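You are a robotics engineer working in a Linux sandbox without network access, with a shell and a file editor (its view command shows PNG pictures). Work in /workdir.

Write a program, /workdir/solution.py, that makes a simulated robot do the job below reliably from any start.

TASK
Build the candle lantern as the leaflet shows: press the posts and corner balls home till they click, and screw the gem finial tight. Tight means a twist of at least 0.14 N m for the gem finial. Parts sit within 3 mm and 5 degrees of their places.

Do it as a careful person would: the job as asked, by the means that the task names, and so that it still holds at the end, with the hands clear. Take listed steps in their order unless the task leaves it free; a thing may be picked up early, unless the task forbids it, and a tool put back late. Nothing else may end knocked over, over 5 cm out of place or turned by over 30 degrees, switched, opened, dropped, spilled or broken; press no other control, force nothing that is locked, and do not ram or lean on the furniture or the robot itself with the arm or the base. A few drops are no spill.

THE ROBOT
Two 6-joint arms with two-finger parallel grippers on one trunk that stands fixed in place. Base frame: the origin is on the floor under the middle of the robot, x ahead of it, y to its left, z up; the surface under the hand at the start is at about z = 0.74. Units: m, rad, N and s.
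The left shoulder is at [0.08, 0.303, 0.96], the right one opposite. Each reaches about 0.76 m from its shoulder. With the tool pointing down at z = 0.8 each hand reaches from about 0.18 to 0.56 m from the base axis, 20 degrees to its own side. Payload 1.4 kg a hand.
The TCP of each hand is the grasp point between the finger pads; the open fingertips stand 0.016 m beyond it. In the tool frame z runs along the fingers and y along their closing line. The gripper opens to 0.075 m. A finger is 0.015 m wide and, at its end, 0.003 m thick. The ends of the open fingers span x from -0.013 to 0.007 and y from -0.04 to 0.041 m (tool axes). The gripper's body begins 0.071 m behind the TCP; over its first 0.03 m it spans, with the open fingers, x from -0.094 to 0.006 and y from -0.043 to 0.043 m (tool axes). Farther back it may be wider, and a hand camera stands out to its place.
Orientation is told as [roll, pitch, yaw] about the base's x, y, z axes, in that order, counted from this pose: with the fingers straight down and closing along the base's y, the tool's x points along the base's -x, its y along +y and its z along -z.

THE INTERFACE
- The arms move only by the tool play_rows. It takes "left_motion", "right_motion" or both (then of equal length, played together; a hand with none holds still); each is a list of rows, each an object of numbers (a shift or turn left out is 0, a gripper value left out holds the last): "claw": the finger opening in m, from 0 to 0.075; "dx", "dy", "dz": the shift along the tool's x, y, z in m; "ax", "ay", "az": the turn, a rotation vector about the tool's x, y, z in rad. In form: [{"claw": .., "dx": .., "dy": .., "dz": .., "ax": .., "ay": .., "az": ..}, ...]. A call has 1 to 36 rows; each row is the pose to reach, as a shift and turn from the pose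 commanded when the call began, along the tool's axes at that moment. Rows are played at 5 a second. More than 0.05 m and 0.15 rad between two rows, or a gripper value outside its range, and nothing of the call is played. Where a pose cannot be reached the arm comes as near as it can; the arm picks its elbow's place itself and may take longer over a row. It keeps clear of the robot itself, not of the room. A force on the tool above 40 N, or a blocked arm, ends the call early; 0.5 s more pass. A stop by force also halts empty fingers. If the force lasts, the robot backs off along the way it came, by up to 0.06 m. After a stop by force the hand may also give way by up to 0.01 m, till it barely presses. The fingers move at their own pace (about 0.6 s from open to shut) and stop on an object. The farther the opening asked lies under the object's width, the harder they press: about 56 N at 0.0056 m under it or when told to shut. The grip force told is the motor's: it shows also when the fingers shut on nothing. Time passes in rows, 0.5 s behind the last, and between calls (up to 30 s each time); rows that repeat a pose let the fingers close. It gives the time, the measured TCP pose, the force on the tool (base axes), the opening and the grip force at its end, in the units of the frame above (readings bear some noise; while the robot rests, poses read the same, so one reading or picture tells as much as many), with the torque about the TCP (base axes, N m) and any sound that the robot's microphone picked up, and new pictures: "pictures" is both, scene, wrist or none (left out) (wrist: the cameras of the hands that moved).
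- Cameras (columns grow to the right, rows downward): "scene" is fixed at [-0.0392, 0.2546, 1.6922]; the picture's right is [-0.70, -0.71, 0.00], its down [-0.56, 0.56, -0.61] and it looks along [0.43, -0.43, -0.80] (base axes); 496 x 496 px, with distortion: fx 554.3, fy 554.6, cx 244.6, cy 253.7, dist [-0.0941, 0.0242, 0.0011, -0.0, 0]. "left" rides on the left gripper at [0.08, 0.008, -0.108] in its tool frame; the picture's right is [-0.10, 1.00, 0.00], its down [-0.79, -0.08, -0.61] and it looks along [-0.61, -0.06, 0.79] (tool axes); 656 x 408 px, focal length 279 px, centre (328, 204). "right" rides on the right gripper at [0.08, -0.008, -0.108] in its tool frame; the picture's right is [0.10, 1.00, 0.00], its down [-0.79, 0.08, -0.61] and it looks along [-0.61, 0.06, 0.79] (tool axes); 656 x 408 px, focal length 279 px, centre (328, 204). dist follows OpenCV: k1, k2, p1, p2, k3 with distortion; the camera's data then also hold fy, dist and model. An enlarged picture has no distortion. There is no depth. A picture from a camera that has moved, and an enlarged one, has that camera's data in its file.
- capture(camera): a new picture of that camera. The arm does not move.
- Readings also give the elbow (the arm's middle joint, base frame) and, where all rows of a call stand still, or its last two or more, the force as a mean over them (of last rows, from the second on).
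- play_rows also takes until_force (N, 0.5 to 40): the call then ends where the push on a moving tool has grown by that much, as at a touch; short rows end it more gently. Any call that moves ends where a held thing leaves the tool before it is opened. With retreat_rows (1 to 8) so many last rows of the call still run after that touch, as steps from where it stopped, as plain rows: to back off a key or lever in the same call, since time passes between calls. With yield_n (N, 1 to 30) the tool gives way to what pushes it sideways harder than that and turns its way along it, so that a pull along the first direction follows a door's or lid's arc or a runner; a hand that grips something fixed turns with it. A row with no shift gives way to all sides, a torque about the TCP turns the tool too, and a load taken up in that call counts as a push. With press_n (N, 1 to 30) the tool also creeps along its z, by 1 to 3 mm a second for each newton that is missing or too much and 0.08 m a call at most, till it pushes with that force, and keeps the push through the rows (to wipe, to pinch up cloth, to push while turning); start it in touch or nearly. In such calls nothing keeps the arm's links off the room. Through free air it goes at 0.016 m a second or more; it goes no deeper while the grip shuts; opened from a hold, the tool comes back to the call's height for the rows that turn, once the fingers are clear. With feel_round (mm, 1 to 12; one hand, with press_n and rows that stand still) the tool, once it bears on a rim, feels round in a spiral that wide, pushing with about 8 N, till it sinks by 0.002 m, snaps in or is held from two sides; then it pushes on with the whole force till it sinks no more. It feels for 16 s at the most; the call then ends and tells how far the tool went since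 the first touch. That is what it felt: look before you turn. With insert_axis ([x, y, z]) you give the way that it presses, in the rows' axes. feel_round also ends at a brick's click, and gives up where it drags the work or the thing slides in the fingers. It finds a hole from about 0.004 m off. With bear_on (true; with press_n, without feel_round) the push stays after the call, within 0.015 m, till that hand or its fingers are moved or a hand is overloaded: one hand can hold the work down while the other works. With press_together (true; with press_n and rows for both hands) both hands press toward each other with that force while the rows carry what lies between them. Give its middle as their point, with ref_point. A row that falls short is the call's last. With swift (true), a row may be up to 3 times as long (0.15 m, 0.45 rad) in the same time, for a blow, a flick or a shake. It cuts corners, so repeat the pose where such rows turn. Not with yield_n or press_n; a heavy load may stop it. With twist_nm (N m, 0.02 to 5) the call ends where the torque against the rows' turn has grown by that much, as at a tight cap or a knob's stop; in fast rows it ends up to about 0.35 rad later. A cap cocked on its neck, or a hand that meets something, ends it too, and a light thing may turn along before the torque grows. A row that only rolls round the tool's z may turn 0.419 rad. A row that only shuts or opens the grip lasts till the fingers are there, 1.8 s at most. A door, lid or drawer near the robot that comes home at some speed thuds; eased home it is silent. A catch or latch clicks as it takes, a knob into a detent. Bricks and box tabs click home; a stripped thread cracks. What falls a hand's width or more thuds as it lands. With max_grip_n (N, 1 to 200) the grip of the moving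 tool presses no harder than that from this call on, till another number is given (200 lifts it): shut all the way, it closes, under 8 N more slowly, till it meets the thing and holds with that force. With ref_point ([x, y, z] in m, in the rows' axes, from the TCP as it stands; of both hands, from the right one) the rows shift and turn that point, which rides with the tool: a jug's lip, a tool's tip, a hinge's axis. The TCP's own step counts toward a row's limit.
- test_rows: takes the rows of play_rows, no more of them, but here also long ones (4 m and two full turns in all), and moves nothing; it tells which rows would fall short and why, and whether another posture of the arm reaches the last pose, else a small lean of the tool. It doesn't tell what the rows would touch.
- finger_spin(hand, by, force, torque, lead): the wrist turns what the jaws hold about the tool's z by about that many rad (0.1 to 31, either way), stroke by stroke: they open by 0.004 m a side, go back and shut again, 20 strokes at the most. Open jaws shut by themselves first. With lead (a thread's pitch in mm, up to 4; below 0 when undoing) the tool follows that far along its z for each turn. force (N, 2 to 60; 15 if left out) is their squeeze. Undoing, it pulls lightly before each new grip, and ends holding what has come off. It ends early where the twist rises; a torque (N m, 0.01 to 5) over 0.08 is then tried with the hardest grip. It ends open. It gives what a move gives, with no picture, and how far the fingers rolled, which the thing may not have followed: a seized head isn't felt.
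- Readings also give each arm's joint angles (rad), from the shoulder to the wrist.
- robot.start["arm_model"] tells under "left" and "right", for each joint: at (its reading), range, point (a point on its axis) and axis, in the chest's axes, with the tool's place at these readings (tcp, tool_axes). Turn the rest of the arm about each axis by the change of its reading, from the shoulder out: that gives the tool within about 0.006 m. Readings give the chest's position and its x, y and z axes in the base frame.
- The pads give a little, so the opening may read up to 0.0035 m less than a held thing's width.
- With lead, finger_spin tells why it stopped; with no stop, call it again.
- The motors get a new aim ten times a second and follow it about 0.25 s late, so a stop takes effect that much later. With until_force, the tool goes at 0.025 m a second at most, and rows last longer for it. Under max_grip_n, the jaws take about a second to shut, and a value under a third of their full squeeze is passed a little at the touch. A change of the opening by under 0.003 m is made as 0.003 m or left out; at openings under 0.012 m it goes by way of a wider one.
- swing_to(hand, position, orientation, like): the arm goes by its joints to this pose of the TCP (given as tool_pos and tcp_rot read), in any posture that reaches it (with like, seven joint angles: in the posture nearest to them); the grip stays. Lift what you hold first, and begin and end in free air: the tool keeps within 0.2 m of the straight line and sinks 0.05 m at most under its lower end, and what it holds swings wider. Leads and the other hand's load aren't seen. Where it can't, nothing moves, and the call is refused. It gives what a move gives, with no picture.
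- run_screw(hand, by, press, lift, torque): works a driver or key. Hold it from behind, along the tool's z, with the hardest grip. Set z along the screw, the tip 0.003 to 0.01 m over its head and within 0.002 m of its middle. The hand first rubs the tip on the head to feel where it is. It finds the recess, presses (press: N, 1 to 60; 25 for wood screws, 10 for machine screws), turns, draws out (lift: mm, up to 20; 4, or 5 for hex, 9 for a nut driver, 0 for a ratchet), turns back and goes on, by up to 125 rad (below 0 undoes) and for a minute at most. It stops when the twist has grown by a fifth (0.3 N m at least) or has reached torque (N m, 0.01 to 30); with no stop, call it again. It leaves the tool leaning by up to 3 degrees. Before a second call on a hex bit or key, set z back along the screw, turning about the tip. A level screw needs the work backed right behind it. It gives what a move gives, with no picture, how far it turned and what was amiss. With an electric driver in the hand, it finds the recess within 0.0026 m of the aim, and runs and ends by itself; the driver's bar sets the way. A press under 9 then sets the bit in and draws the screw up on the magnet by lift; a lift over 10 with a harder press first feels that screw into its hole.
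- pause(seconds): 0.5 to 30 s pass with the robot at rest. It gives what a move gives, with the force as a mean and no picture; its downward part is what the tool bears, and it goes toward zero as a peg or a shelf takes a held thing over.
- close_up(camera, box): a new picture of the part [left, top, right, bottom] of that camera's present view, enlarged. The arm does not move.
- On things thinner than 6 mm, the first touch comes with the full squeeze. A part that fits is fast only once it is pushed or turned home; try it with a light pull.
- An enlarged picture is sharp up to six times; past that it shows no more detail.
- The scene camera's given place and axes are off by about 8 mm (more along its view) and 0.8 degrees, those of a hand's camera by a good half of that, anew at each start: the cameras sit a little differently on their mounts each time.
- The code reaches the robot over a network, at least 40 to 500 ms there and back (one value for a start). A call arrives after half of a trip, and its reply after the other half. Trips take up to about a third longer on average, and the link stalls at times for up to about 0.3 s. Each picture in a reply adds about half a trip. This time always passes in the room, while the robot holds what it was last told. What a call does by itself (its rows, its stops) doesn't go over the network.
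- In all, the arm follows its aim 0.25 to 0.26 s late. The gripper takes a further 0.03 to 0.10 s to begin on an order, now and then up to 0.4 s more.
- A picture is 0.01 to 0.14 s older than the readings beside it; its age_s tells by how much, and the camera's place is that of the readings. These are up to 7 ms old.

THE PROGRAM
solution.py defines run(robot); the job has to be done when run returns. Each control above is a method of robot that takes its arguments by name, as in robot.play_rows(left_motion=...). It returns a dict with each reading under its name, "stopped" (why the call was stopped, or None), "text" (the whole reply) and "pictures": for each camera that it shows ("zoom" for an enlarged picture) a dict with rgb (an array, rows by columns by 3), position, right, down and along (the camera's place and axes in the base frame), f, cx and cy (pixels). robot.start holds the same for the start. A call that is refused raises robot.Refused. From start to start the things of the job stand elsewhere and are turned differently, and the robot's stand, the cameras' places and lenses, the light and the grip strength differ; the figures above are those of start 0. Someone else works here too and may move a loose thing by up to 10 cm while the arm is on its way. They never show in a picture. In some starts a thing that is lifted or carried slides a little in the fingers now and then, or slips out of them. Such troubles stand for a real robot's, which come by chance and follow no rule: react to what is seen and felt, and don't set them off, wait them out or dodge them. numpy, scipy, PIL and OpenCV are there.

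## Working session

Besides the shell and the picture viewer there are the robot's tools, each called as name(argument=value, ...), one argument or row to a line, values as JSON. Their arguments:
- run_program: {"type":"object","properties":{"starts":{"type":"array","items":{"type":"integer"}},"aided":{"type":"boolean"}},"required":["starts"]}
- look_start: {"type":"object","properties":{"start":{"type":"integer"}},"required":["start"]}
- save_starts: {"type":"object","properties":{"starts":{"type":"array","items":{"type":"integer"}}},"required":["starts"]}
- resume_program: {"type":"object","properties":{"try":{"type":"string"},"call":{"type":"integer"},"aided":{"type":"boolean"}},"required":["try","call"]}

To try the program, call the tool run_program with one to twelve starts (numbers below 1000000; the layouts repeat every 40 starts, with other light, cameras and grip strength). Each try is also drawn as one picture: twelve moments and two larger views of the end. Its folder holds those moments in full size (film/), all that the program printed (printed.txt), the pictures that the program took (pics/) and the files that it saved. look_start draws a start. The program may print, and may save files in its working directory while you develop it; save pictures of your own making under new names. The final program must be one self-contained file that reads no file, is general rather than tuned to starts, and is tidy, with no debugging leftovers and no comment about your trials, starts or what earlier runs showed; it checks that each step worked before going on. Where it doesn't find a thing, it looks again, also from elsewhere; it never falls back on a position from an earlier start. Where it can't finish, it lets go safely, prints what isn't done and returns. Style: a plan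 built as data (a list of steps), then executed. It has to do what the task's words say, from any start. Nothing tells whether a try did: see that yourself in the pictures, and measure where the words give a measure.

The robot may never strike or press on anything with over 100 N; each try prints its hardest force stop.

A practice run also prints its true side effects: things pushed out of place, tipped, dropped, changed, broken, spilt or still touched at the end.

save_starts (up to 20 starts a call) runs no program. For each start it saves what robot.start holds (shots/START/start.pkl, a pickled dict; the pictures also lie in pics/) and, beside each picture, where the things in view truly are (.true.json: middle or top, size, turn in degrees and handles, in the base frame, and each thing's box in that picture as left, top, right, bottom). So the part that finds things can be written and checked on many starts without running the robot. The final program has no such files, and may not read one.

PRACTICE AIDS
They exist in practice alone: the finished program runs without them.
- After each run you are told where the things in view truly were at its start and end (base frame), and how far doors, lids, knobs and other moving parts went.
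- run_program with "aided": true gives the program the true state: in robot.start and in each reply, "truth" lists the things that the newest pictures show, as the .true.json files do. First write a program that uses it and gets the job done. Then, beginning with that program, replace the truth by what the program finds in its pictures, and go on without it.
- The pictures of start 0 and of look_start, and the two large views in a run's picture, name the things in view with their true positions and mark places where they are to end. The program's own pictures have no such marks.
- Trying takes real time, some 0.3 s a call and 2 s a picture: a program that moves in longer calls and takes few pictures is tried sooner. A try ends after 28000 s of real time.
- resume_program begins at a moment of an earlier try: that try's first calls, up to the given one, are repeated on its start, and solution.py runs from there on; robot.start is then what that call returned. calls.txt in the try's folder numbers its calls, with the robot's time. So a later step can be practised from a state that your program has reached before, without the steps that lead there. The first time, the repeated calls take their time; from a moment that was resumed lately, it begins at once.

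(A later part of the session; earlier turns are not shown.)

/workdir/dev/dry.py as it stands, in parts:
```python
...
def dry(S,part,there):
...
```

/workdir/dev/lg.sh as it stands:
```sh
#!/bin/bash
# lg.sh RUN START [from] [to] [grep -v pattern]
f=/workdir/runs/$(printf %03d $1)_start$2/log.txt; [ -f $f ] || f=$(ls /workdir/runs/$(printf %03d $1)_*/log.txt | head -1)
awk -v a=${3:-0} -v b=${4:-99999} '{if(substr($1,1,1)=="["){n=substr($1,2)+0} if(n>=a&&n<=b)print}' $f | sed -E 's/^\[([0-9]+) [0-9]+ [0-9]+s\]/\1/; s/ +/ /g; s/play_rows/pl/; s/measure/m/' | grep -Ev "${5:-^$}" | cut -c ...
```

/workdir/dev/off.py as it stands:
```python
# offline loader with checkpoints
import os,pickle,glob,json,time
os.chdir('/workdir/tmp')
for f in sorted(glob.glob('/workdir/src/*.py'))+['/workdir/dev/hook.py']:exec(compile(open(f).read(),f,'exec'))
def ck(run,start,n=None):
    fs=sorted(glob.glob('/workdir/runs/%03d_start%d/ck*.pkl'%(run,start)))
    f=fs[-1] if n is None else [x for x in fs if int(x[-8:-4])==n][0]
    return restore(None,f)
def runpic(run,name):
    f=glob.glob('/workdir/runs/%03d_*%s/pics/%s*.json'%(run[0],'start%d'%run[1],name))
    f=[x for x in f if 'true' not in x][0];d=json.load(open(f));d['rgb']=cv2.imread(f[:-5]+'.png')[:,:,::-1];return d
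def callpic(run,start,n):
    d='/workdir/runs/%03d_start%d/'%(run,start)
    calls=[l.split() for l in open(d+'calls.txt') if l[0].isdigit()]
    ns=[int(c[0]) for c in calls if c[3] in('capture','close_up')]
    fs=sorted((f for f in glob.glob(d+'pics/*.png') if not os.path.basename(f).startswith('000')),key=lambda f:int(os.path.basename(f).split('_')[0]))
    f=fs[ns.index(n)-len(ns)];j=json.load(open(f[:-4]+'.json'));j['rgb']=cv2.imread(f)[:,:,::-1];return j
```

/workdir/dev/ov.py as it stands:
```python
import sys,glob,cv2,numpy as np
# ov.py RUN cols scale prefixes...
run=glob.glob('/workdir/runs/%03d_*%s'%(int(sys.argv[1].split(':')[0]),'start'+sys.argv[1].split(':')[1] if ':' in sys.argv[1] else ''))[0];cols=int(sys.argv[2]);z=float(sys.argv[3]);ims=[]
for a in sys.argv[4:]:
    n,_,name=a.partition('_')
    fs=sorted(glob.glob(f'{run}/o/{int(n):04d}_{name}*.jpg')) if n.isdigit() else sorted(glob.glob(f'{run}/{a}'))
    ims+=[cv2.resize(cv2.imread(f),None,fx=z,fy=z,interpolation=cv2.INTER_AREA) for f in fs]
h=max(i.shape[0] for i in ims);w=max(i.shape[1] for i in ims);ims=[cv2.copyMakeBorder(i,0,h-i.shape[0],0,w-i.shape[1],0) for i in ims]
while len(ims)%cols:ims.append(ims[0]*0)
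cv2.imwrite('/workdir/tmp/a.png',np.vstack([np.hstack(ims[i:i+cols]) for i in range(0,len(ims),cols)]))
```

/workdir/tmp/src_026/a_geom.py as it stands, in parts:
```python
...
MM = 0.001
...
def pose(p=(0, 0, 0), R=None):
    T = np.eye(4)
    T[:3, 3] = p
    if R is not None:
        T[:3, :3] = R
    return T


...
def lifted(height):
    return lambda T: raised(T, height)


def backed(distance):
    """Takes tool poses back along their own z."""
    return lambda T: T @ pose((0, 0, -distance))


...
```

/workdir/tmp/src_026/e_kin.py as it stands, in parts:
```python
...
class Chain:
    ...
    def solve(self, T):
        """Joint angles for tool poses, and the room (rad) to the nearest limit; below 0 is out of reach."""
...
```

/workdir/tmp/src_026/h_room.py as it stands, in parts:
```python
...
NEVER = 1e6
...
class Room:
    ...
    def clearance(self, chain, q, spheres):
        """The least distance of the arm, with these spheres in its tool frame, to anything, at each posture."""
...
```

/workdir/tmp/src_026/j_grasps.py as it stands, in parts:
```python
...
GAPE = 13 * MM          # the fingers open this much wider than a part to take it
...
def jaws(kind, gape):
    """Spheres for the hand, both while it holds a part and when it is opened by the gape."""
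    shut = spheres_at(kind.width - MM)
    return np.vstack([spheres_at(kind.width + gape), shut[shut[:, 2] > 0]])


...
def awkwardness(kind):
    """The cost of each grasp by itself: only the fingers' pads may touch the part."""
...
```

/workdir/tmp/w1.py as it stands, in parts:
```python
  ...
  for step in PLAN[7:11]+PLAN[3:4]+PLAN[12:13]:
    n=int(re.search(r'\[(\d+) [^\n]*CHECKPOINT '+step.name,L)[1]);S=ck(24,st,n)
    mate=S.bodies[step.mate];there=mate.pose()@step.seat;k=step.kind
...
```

```bash
cd /workdir; W=120 dev/lg.sh 26 12 | grep -E "WORK|CHECK|FETCH|TROUBLE|PLACE c|REGR" | head -52 | sed 's/CHECKPOINT/#/'; python dev/ov.py 26:12 4 0.62 283_post4 289_post4 314_post4 'pics/*284*' 'film/*0[1-4].*' 2>&1 | tail -1; ls runs/026_start12/film | head -14 | tr '\n' ' '
```

```text
4 # plinth within reach
40 WORK PLACE [-0.14 -0.04 -0.42] cost 22.1, staying 104.5
41 FETCH plinth right cost 0.5 tilt 0 [-0. -2. 37.]
54 PLACE costs [0.2]
65 # cup in the ring
66 FETCH cup right cost 2.0 tilt 0 [-1. 1.73 23. ]
78 PLACE costs [2.34 2.34 2.34]
101 # candle in the cup
102 FETCH candle right cost 1.0 tilt 1 [ 0.52 1.93 40. ]
115 PLACE costs [1.32 1.32 1.33]
143 # far left post
144 FETCH post 1 right cost 0.7 tilt 12 [-0. -3.62 85.41]
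159 PLACE costs [0.31 0.33 1.59]
180 # far right post
181 FETCH post 2 right cost 1.3 tilt 24 [-5.08 0. 84.49]
196 PLACE costs [0.61 0.66 0.89]
213 # near left post
215 FETCH post 3 left cost 2.4 tilt 36 [-6.32 0. 83.3 ]
230 PLACE costs [ 1.19 1000000.96 1000000.96]
262 # near right post
263 TROUBLE near right post : the right arm did not arrive (stopped in row 7 (right hand): the held thing left the tool;
265 FETCH post 4 left cost 4.3 tilt 48 [-7.28 0. 81.87]
280 PLACE costs [ 2.25 1000001.64 1000001.64]
337 TROUBLE near right post : the plinth is not where it should be
403 TROUBLE near right post : cannot find the plinth
487 TROUBLE near right post : cannot find the plinth
493 PLACE costs [1000001.62 1000001.62 1000001.74]
493 REGRASP direct 1000001.6 down 1000000.0 over 21.8 [-0.74 0. -0.68]
513 PLACE costs [1000020.3 1000020.31 1000020.32]
513 REGRASP direct 1000020.3 down 1000000.0 over 11.9 [-0.21 -0. 0.98]
533 PLACE costs [ 4.72 1000002.8 1000002.8 ]
675 # mirror pane at the back
676 FETCH mirror right cost 2.3 tilt 24 [-18.27 0. 80.67]
692 PLACE costs [ 1.13 1000000.36]
1008 TROUBLE mirror pane at the back : the mirror does not go in
1009 PLACE costs [ 3.26 1000000.42]
1277 TROUBLE mirror pane at the back : the mirror does not go in
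1278 PLACE costs [ 5.43 1000000.38]
1564 TROUBLE mirror pane at the back : the mirror does not go in
1565 PLACE costs [ 7.45 1000000.43]
1565 REGRASP direct 7.4 down 1000000.0 over 22.7 [-0.41 0. -0.91]
1826 TROUBLE mirror pane at the back : the mirror does not go in
1827 PLACE costs [ 9.88 1000000.44]
1827 REGRASP direct 9.9 down 1000000.0 over 24.0 [-0.44 0. -0.9 ]
2134 # left lattice pane
2136 FETCH pane 1 right cost 4.3 tilt 36 [-5.14 0. 89.68]
2151 PLACE costs [ 1.19 1000001.05]
2410 # right lattice pane
2412 FETCH pane 2 right cost 10.2 tilt 60 [19.8 0. 87.27]
2426 PLACE costs [ 4.75 1000002.83]
2735 # front lattice pane
2737 FETCH pane 3 right cost 25.0 tilt 72 [-32.32 0. 85.95]

00_0s.png 01_105s.png 02_267s.png 03_639s.png 04_971s.png 05_1468s.png 06_2222s.png 07_2729s.png 08_3354s.png 09_4121s.png 10_5062s.png 11_6120s.png 
```

View /workdir/runs/026_start12/film.png

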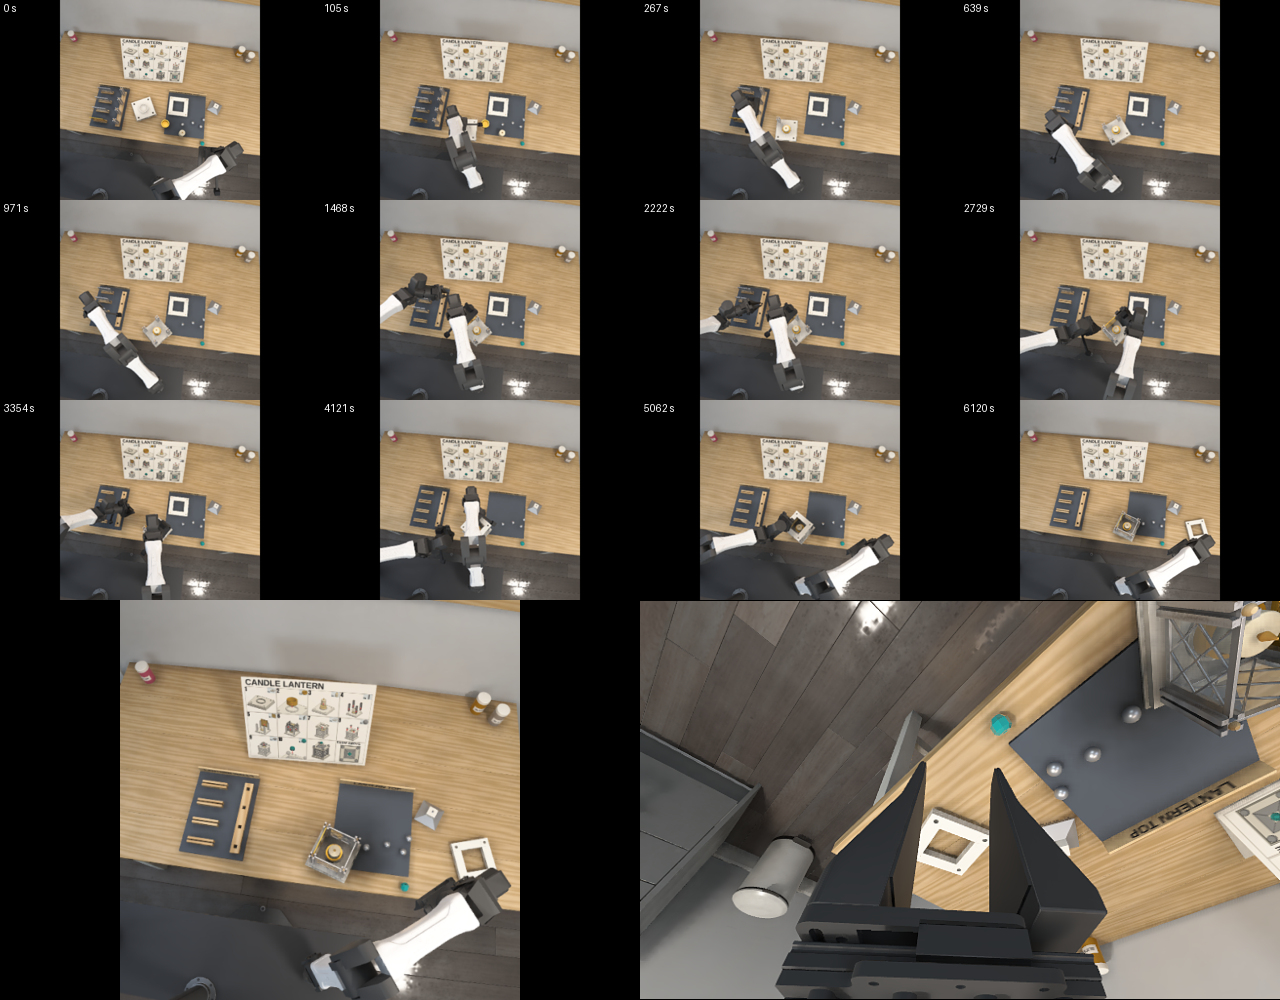

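```bash
cd /workdir; cat > tmp/n4.py <<'E'
exec(open('/workdir/dev/dry.py').read())
for run,s,n in((26,14,None),(26,12,2735)):
    S=ck(run,s,n);part=S.bodies['pane 3'];k=part.kind;T=part.pose();print(T[:3,3],'rack',S.rack.T[:3,3],S.arms[1].chain.base,S.arms[1].chain.upper,S.arms[1].chain.fore,S.arms[1].chain.link,S.arms[1].chain.hand,S.arms[1].chain.high)
    room=S.room(without=[part]);ok=awkwardness(k)<NEVER
    for arm in S.arms:
        tools=T@k.turns[:,None]@k.grasps;q,r=arm.chain.solve(tools);r=np.where(ok,r,-9)
        r2=np.minimum(arm.chain.solve(backed(.05)(tools))[1],arm.chain.solve(lifted(.035)(tools))[1])
        for i in np.argsort(-r,axis=None)[:6]:
            a,g=np.unravel_index(i,r.shape);print('  ',arm.name,'room %.3f %.3f'%(r[a,g],r2[a,g]),'z',tools[a,g,:3,2],'x',tools[a,g,:3,0],k.grasps[g,:3,3]/MM,'q',q[a,g],'free %.1f'%(room.clearance(arm.chain,q[a,g][None],jaws(k,GAPE))[0]/MM))
E
python tmp/n4.py; W=120 dev/lg.sh 26 14 | grep -E "WORK|FETCH|PLACE c|REGR"; W=120 dev/lg.sh 26 12 2737 3200| grep -E "FETCH|PLACE c|REGR|TROUB|CHECK"
```

```text
[0.58 0.44 0.75] rack [0.48 0.32 0.74] [0.06 0.3  0.96] 0.26397191138452597 0.2522494598606705 0.07403049342281424 [ 0.04 -0.    0.17] [2.5  2.06 3.05 1.54 1.54 2.06]
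   right room -1.023 -1.007 z [ 0.01  0.99 -0.1 ] x [-0.   -0.1  -0.99] [-32.18   0.    84.64] q [ 0.81  1.66  0.24 -0.18 -0.75 -0.1 ] free -11.0
   right room -1.030 -0.990 z [0.01 0.99 0.1 ] x [-0.    0.1  -0.99] [-31.76   0.    83.38] q [ 0.81  1.74  0.24 -0.55 -0.75  0.1 ] free -18.0
   right room -1.033 -1.005 z [ 0.01  0.95 -0.31] x [0.   0.31 0.95] [31.09  0.   89.76] q [ 0.8   1.7   0.24  0.06 -0.71  2.86] free -29.0
   right room -1.069 -1.018 z [ 0.01  0.99 -0.1 ] x [0.   0.1  0.99] [31.76  0.   88.62] q [ 0.81  1.78  0.24 -0.31 -0.75  3.04] free -29.0
   right room -1.100 -1.080 z [ 0.01  0.99 -0.1 ] x [-0.   -0.1  -0.99] [-20.18   0.    74.64] q [ 0.82  1.67  0.24 -0.2  -0.73 -0.09] free -18.0
   right room -1.112 -1.080 z [ 0.01  0.95 -0.31] x [0.   0.31 0.95] [19.09  0.   79.76] q [ 0.82  1.71  0.24  0.04 -0.7   2.86] free -34.0
   left room 0.135 0.056 z [ 0.01  0.87 -0.5 ] x [-0.01 -0.5  -0.87] [19.8   0.   87.27] q [ 0.07  1.14  0.83  1.04 -1.04 -1.41] free 21.0
   left room 0.109 0.057 z [ 0.    0.59 -0.81] x [0.01 0.81 0.59] [-12.09   0.    82.03] q [ 0.03  1.21  0.77  1.14 -0.63  1.62] free 21.0
   left room 0.107 0.047 z [ 0.    0.74 -0.67] x [-0.01 -0.67 -0.74] [ 8.2   0.   78.53] q [ 0.1   1.15  0.76  1.11 -0.83 -1.41] free 21.0
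   left room 0.105 0.013 z [ 0.01  0.87 -0.5 ] x [-0.01 -0.5  -0.87] [-6.2   0.   87.27] q [ 0.02  1.18  0.76  1.16 -1.05 -1.51] free 21.0
   left room 0.098 0.040 z [ 0.    0.74 -0.67] x [-0.01 -0.67 -0.74] [20.2   0.   88.53] q [ 0.13  1.14  0.74  1.12 -0.83 -1.37] free 21.0
   left room 0.096 0.034 z [ 0.    0.59 -0.81] x [0.01 0.81 0.59] [ 1.91  0.   92.03] q [ 0.01  1.2   0.73  1.19 -0.63  1.59] free 21.0
[0.6  0.11 0.75] rack [ 0.49 -0.    0.74] [0.06 0.3  0.96] 0.2639925377733242 0.2522825796601898 0.07393859359209232 [0.04 0.   0.17] [2.5  2.06 3.05 1.54 1.54 2.06]
   right room 0.184 0.197 z [ 0.03  0.99 -0.11] x [-0.01 -0.11 -0.99] [-32.18   0.    84.64] q [ 0.39  1.33  0.93 -0.44 -1.13 -0.23] free -11.2
   right room 0.149 0.166 z [ 0.03  0.99 -0.11] x [-0.01 -0.11 -0.99] [-20.18   0.    74.64] q [ 0.41  1.39  0.86 -0.44 -1.12 -0.22] free -21.2
   right room 0.131 0.174 z [0.03 0.99 0.1 ] x [ 0.    0.1  -0.99] [-31.76   0.    83.38] q [ 0.38  1.54  0.82 -1.04 -1.15  0.24] free -47.9
   right room 0.120 0.133 z [ 0.03  0.99 -0.11] x [-0.01 -0.11 -0.99] [-6.18  0.   84.64] q [ 0.44  1.4   0.79 -0.39 -1.1  -0.2 ] free -23.2
   right room 0.089 0.137 z [0.03 0.99 0.1 ] x [ 0.    0.1  -0.99] [-19.76   0.    73.38] q [ 0.4   1.6   0.72 -0.99 -1.13  0.22] free -57.9
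   right room 0.082 0.070 z [ 0.03  0.95 -0.31] x [-0.01 -0.31 -0.95] [-32.32   0.    85.95] q [ 0.42  1.32  0.7   0.19 -1.03 -0.57] free 4.7
   left room 0.007 -0.058 z [-0.03 -0.87 -0.5 ] x [ 0.01  0.5  -0.87] [19.8   0.   87.27] q [-0.15  1.37  0.37  1.19  1.03  1.33] free 21.0
   left room 0.003 -0.133 z [-0.03 -0.95 -0.31] x [ 0.01  0.31 -0.95] [-6.32  0.   85.95] q [-0.07  1.45  0.32  1.26  1.26  1.46] free 21.0
   left room -0.010 -0.477 z [-0.03 -0.99 -0.1 ] x [ 0.    0.1  -0.99] [-6.18  0.   84.64] q [-0.04  1.56  0.24  1.29  1.47  1.52] free -3.4
   left room -0.014 -0.093 z [-0.03 -0.87 -0.5 ] x [ 0.01  0.5  -0.87] [-6.2   0.   87.27] q [-0.11  1.44  0.24  1.33  1.04  1.42] free 21.0
   left room -0.021 -0.104 z [-0.03 -0.87 -0.5 ] x [ 0.01  0.5  -0.87] [-20.2    0.    77.27] q [-0.08  1.46  0.24  1.36  1.05  1.47] free 21.0
   left room -0.027 -0.168 z [-0.03 -0.95 -0.31] x [ 0.01  0.31 -0.95] [-20.32   0.    75.95] q [-0.04  1.51  0.24  1.36  1.26  1.54] free 14.2
88 WORK PLACE [-0.07 0.01 0.21] cost 11.8, staying 78.9
89 FETCH plinth left cost 0.4 tilt 0 [-1. 1.73 37. ]
100 PLACE costs [0.2]
112 FETCH cup left cost 21.4 tilt 25 [-5.83 -1.56 20.07]
139 FETCH cup left cost 2.1 tilt 0 [ 1.41 1.41 23. ]
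151 PLACE costs [1000000. 1000000. 1000000.]
151 REGRASP direct 1000000.0 down 6.8 over 15.6 [-0.01 -0. -1. ]
161 FETCH cup left cost 2.2 tilt 0 [ 1.41 1.41 23. ]
173 PLACE costs [1.22 1.22 1.22]
200 FETCH candle right cost 9.1 tilt 10 [-7.17 0. 15.26]
211 PLACE costs [1000007.4 1000007.41 1000007.41]
211 REGRASP direct 1000007.4 down 1000012.5 over 8.2 [ 0.98 -0.01 0.2 ]
232 PLACE costs [1.26 1.27 1.27]
250 FETCH post 1 left cost 0.5 tilt 0 [ 0. 2. 86.]
262 PLACE costs [0.25 0.28 0.28]
291 FETCH post 2 left cost 0.5 tilt 0 [ 0. 2. 86.]
303 PLACE costs [0.24 0.26 0.34]
321 FETCH post 3 left cost 0.6 tilt 0 [ 0. 2. 86.]
337 PLACE costs [0.22 0.31 0.32]
353 FETCH post 4 left cost 1.3 tilt 24 [-5.08 0. 84.49]
368 PLACE costs [0.64 0.75 0.75]
391 FETCH mirror left cost 1.1 tilt 12 [-17.2 0. 81.45]
404 PLACE costs [0.77 1.1 ]
472 FETCH pane 1 left cost 0.8 tilt 12 [-17.2 0. 81.45]
487 PLACE costs [ 0.49 1000000.1 ]
573 FETCH pane 2 left cost 0.9 tilt 12 [-17.2 0. 81.45]
586 PLACE costs [ 0.48 1000000.08]
2737 FETCH pane 3 right cost 25.0 tilt 72 [-32.32 0. 85.95]
2750 TROUBLE front lattice pane : the fingers do not get round the pane 3
2751 FETCH pane 3 right cost 26.2 tilt 72 [-32.32 0. 85.95]
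2765 TROUBLE front lattice pane : the fingers do not get round the pane 3
2766 FETCH pane 3 right cost 29.1 tilt 72 [-32.32 0. 85.95]
2779 PLACE costs [1000003.5 1000003.97]
2779 REGRASP direct 1000003.5 down 1000000.0 over 16.0 [-0.95 0. -0.31]
2797 PLACE costs [1000007.93 1000008.63]
2797 REGRASP direct 1000007.9 down 1000000.0 over 9.4 [-0.96 0. 0.3 ]
2816 PLACE costs [ 1.11 1000000.33]
3127 CHECKPOINT top frame
3129 FETCH frame right cost 1.0 tilt 0 [-50.5 -2. 19. ]
3142 PLACE costs [ 0.64 0.67 1000000.01]
3144 TROUBLE top frame : the right arm did not arrive (stopped in row 10 (right hand): the held thing left the tool; the
3144 TROUBLE top frame : the frame is not where it should be
3149 FETCH frame right cost 1.1 tilt 4 [-50.5 2. 19. ]
3162 PLACE costs [ 0.53 5.28 1000000.01]
```

```bash
cd /workdir; wc -l src/*.py dev/*.py dev/*.sh; cat dev/build.sh; cat dev/m2.py
```

```text
   117 src/a_geom.py
   138 src/b_shape.py
   188 src/c_parts.py
   313 src/d_vision.py
    79 src/e_kin.py
   106 src/f_belief.py
   218 src/g_arm.py
   145 src/h_room.py
   317 src/i_station.py
   167 src/j_grasps.py
   490 src/k_skills.py
    75 src/l_plan.py
    31 dev/dry.py
    20 dev/e1.py
    24 dev/e10.py
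     7 dev/e11.py
    20 dev/e2.py
    31 dev/e3.py
    33 dev/e4.py
    22 dev/e5.py
    11 dev/e6.py
    18 dev/e7.py
    19 dev/e8.py
    12 dev/e9.py
    11 dev/ed.py
    55 dev/ex2.py
    95 dev/exlib.py
    92 dev/geo0.py
    73 dev/hook.py
    11 dev/lay.py
     7 dev/load.py
     8 dev/m1.py
    24 dev/m2.py
    50 dev/m3.py
    22 dev/m4.py
    17 dev/off.py
    10 dev/ov.py
    20 dev/plat.py
    27 dev/plat2.py
    26 dev/shapefit.py
    13 dev/st.py
    14 dev/t1.py
    19 dev/t10.py
    15 dev/t11.py
    31 dev/t12.py
    15 dev/t13.py
    28 dev/t14.py
     9 dev/t15.py
    21 dev/t16.py
     6 dev/t17.py
    18 dev/t18.py
    17 dev/t19.py
    11 dev/t2.py
    16 dev/t3.py
    15 dev/t4.py
    34 dev/t5.py
     8 dev/t6.py
    13 dev/t7.py
     6 dev/t8.py
    57 dev/t9.py
     9 dev/truth.py
    12 dev/u1.py
    19 dev/u2.py
    16 dev/u3.py
    11 dev/u4.py
    12 dev/u5.py
    15 dev/v1.py
     5 dev/build.sh
     4 dev/lg.sh
  3618 total
#!/bin/bash
# build.sh [dev-main]: solution.py from the modules (+ hook and a dev main)
cd /workdir
if [ -n "$1" ]; then cat src/*.py dev/hook.py dev/$1.py > solution.py; else cat src/*.py > solution.py; fi
python -c "import solution" && wc -l solution.py; rm -rf __pycache__
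RESUME=None;UPTO=99
def FIX(S):pass
def run(robot):
    spy=Spy(robot);S=None;troubles=[]
    global log
    log0=log
    def log(*a):
        log0(*a)
        if a[0]=='TROUBLE':troubles.append('%d %s'%(STATE['n'],str(a[3])[:48].replace('the ','')))
    try:
        if RESUME:
            S=restore(spy,RESUME if isinstance(RESUME,str) else RESUME(robot));FIX(S)
        else:
            S=Builder(spy);S.done=0
        STATE['S']=S
        while S.done<min(UPTO,len(PLAN)):
            step=PLAN[S.done];checkpoint(S,step.name)
            carry_out(S,step);S.done+=1
        checkpoint(S,'end')
    except Trouble as e:print('STOP',step.name,e)
    except Exception:log(traceback.format_exc());print(traceback.format_exc()[-500:])
    try:report(S);withdraw(S)
    except Exception:log(traceback.format_exc());print(traceback.format_exc()[-300:])
    print('calls',STATE['n'],'done',S.done,'; '.join(troubles)[:400])
```

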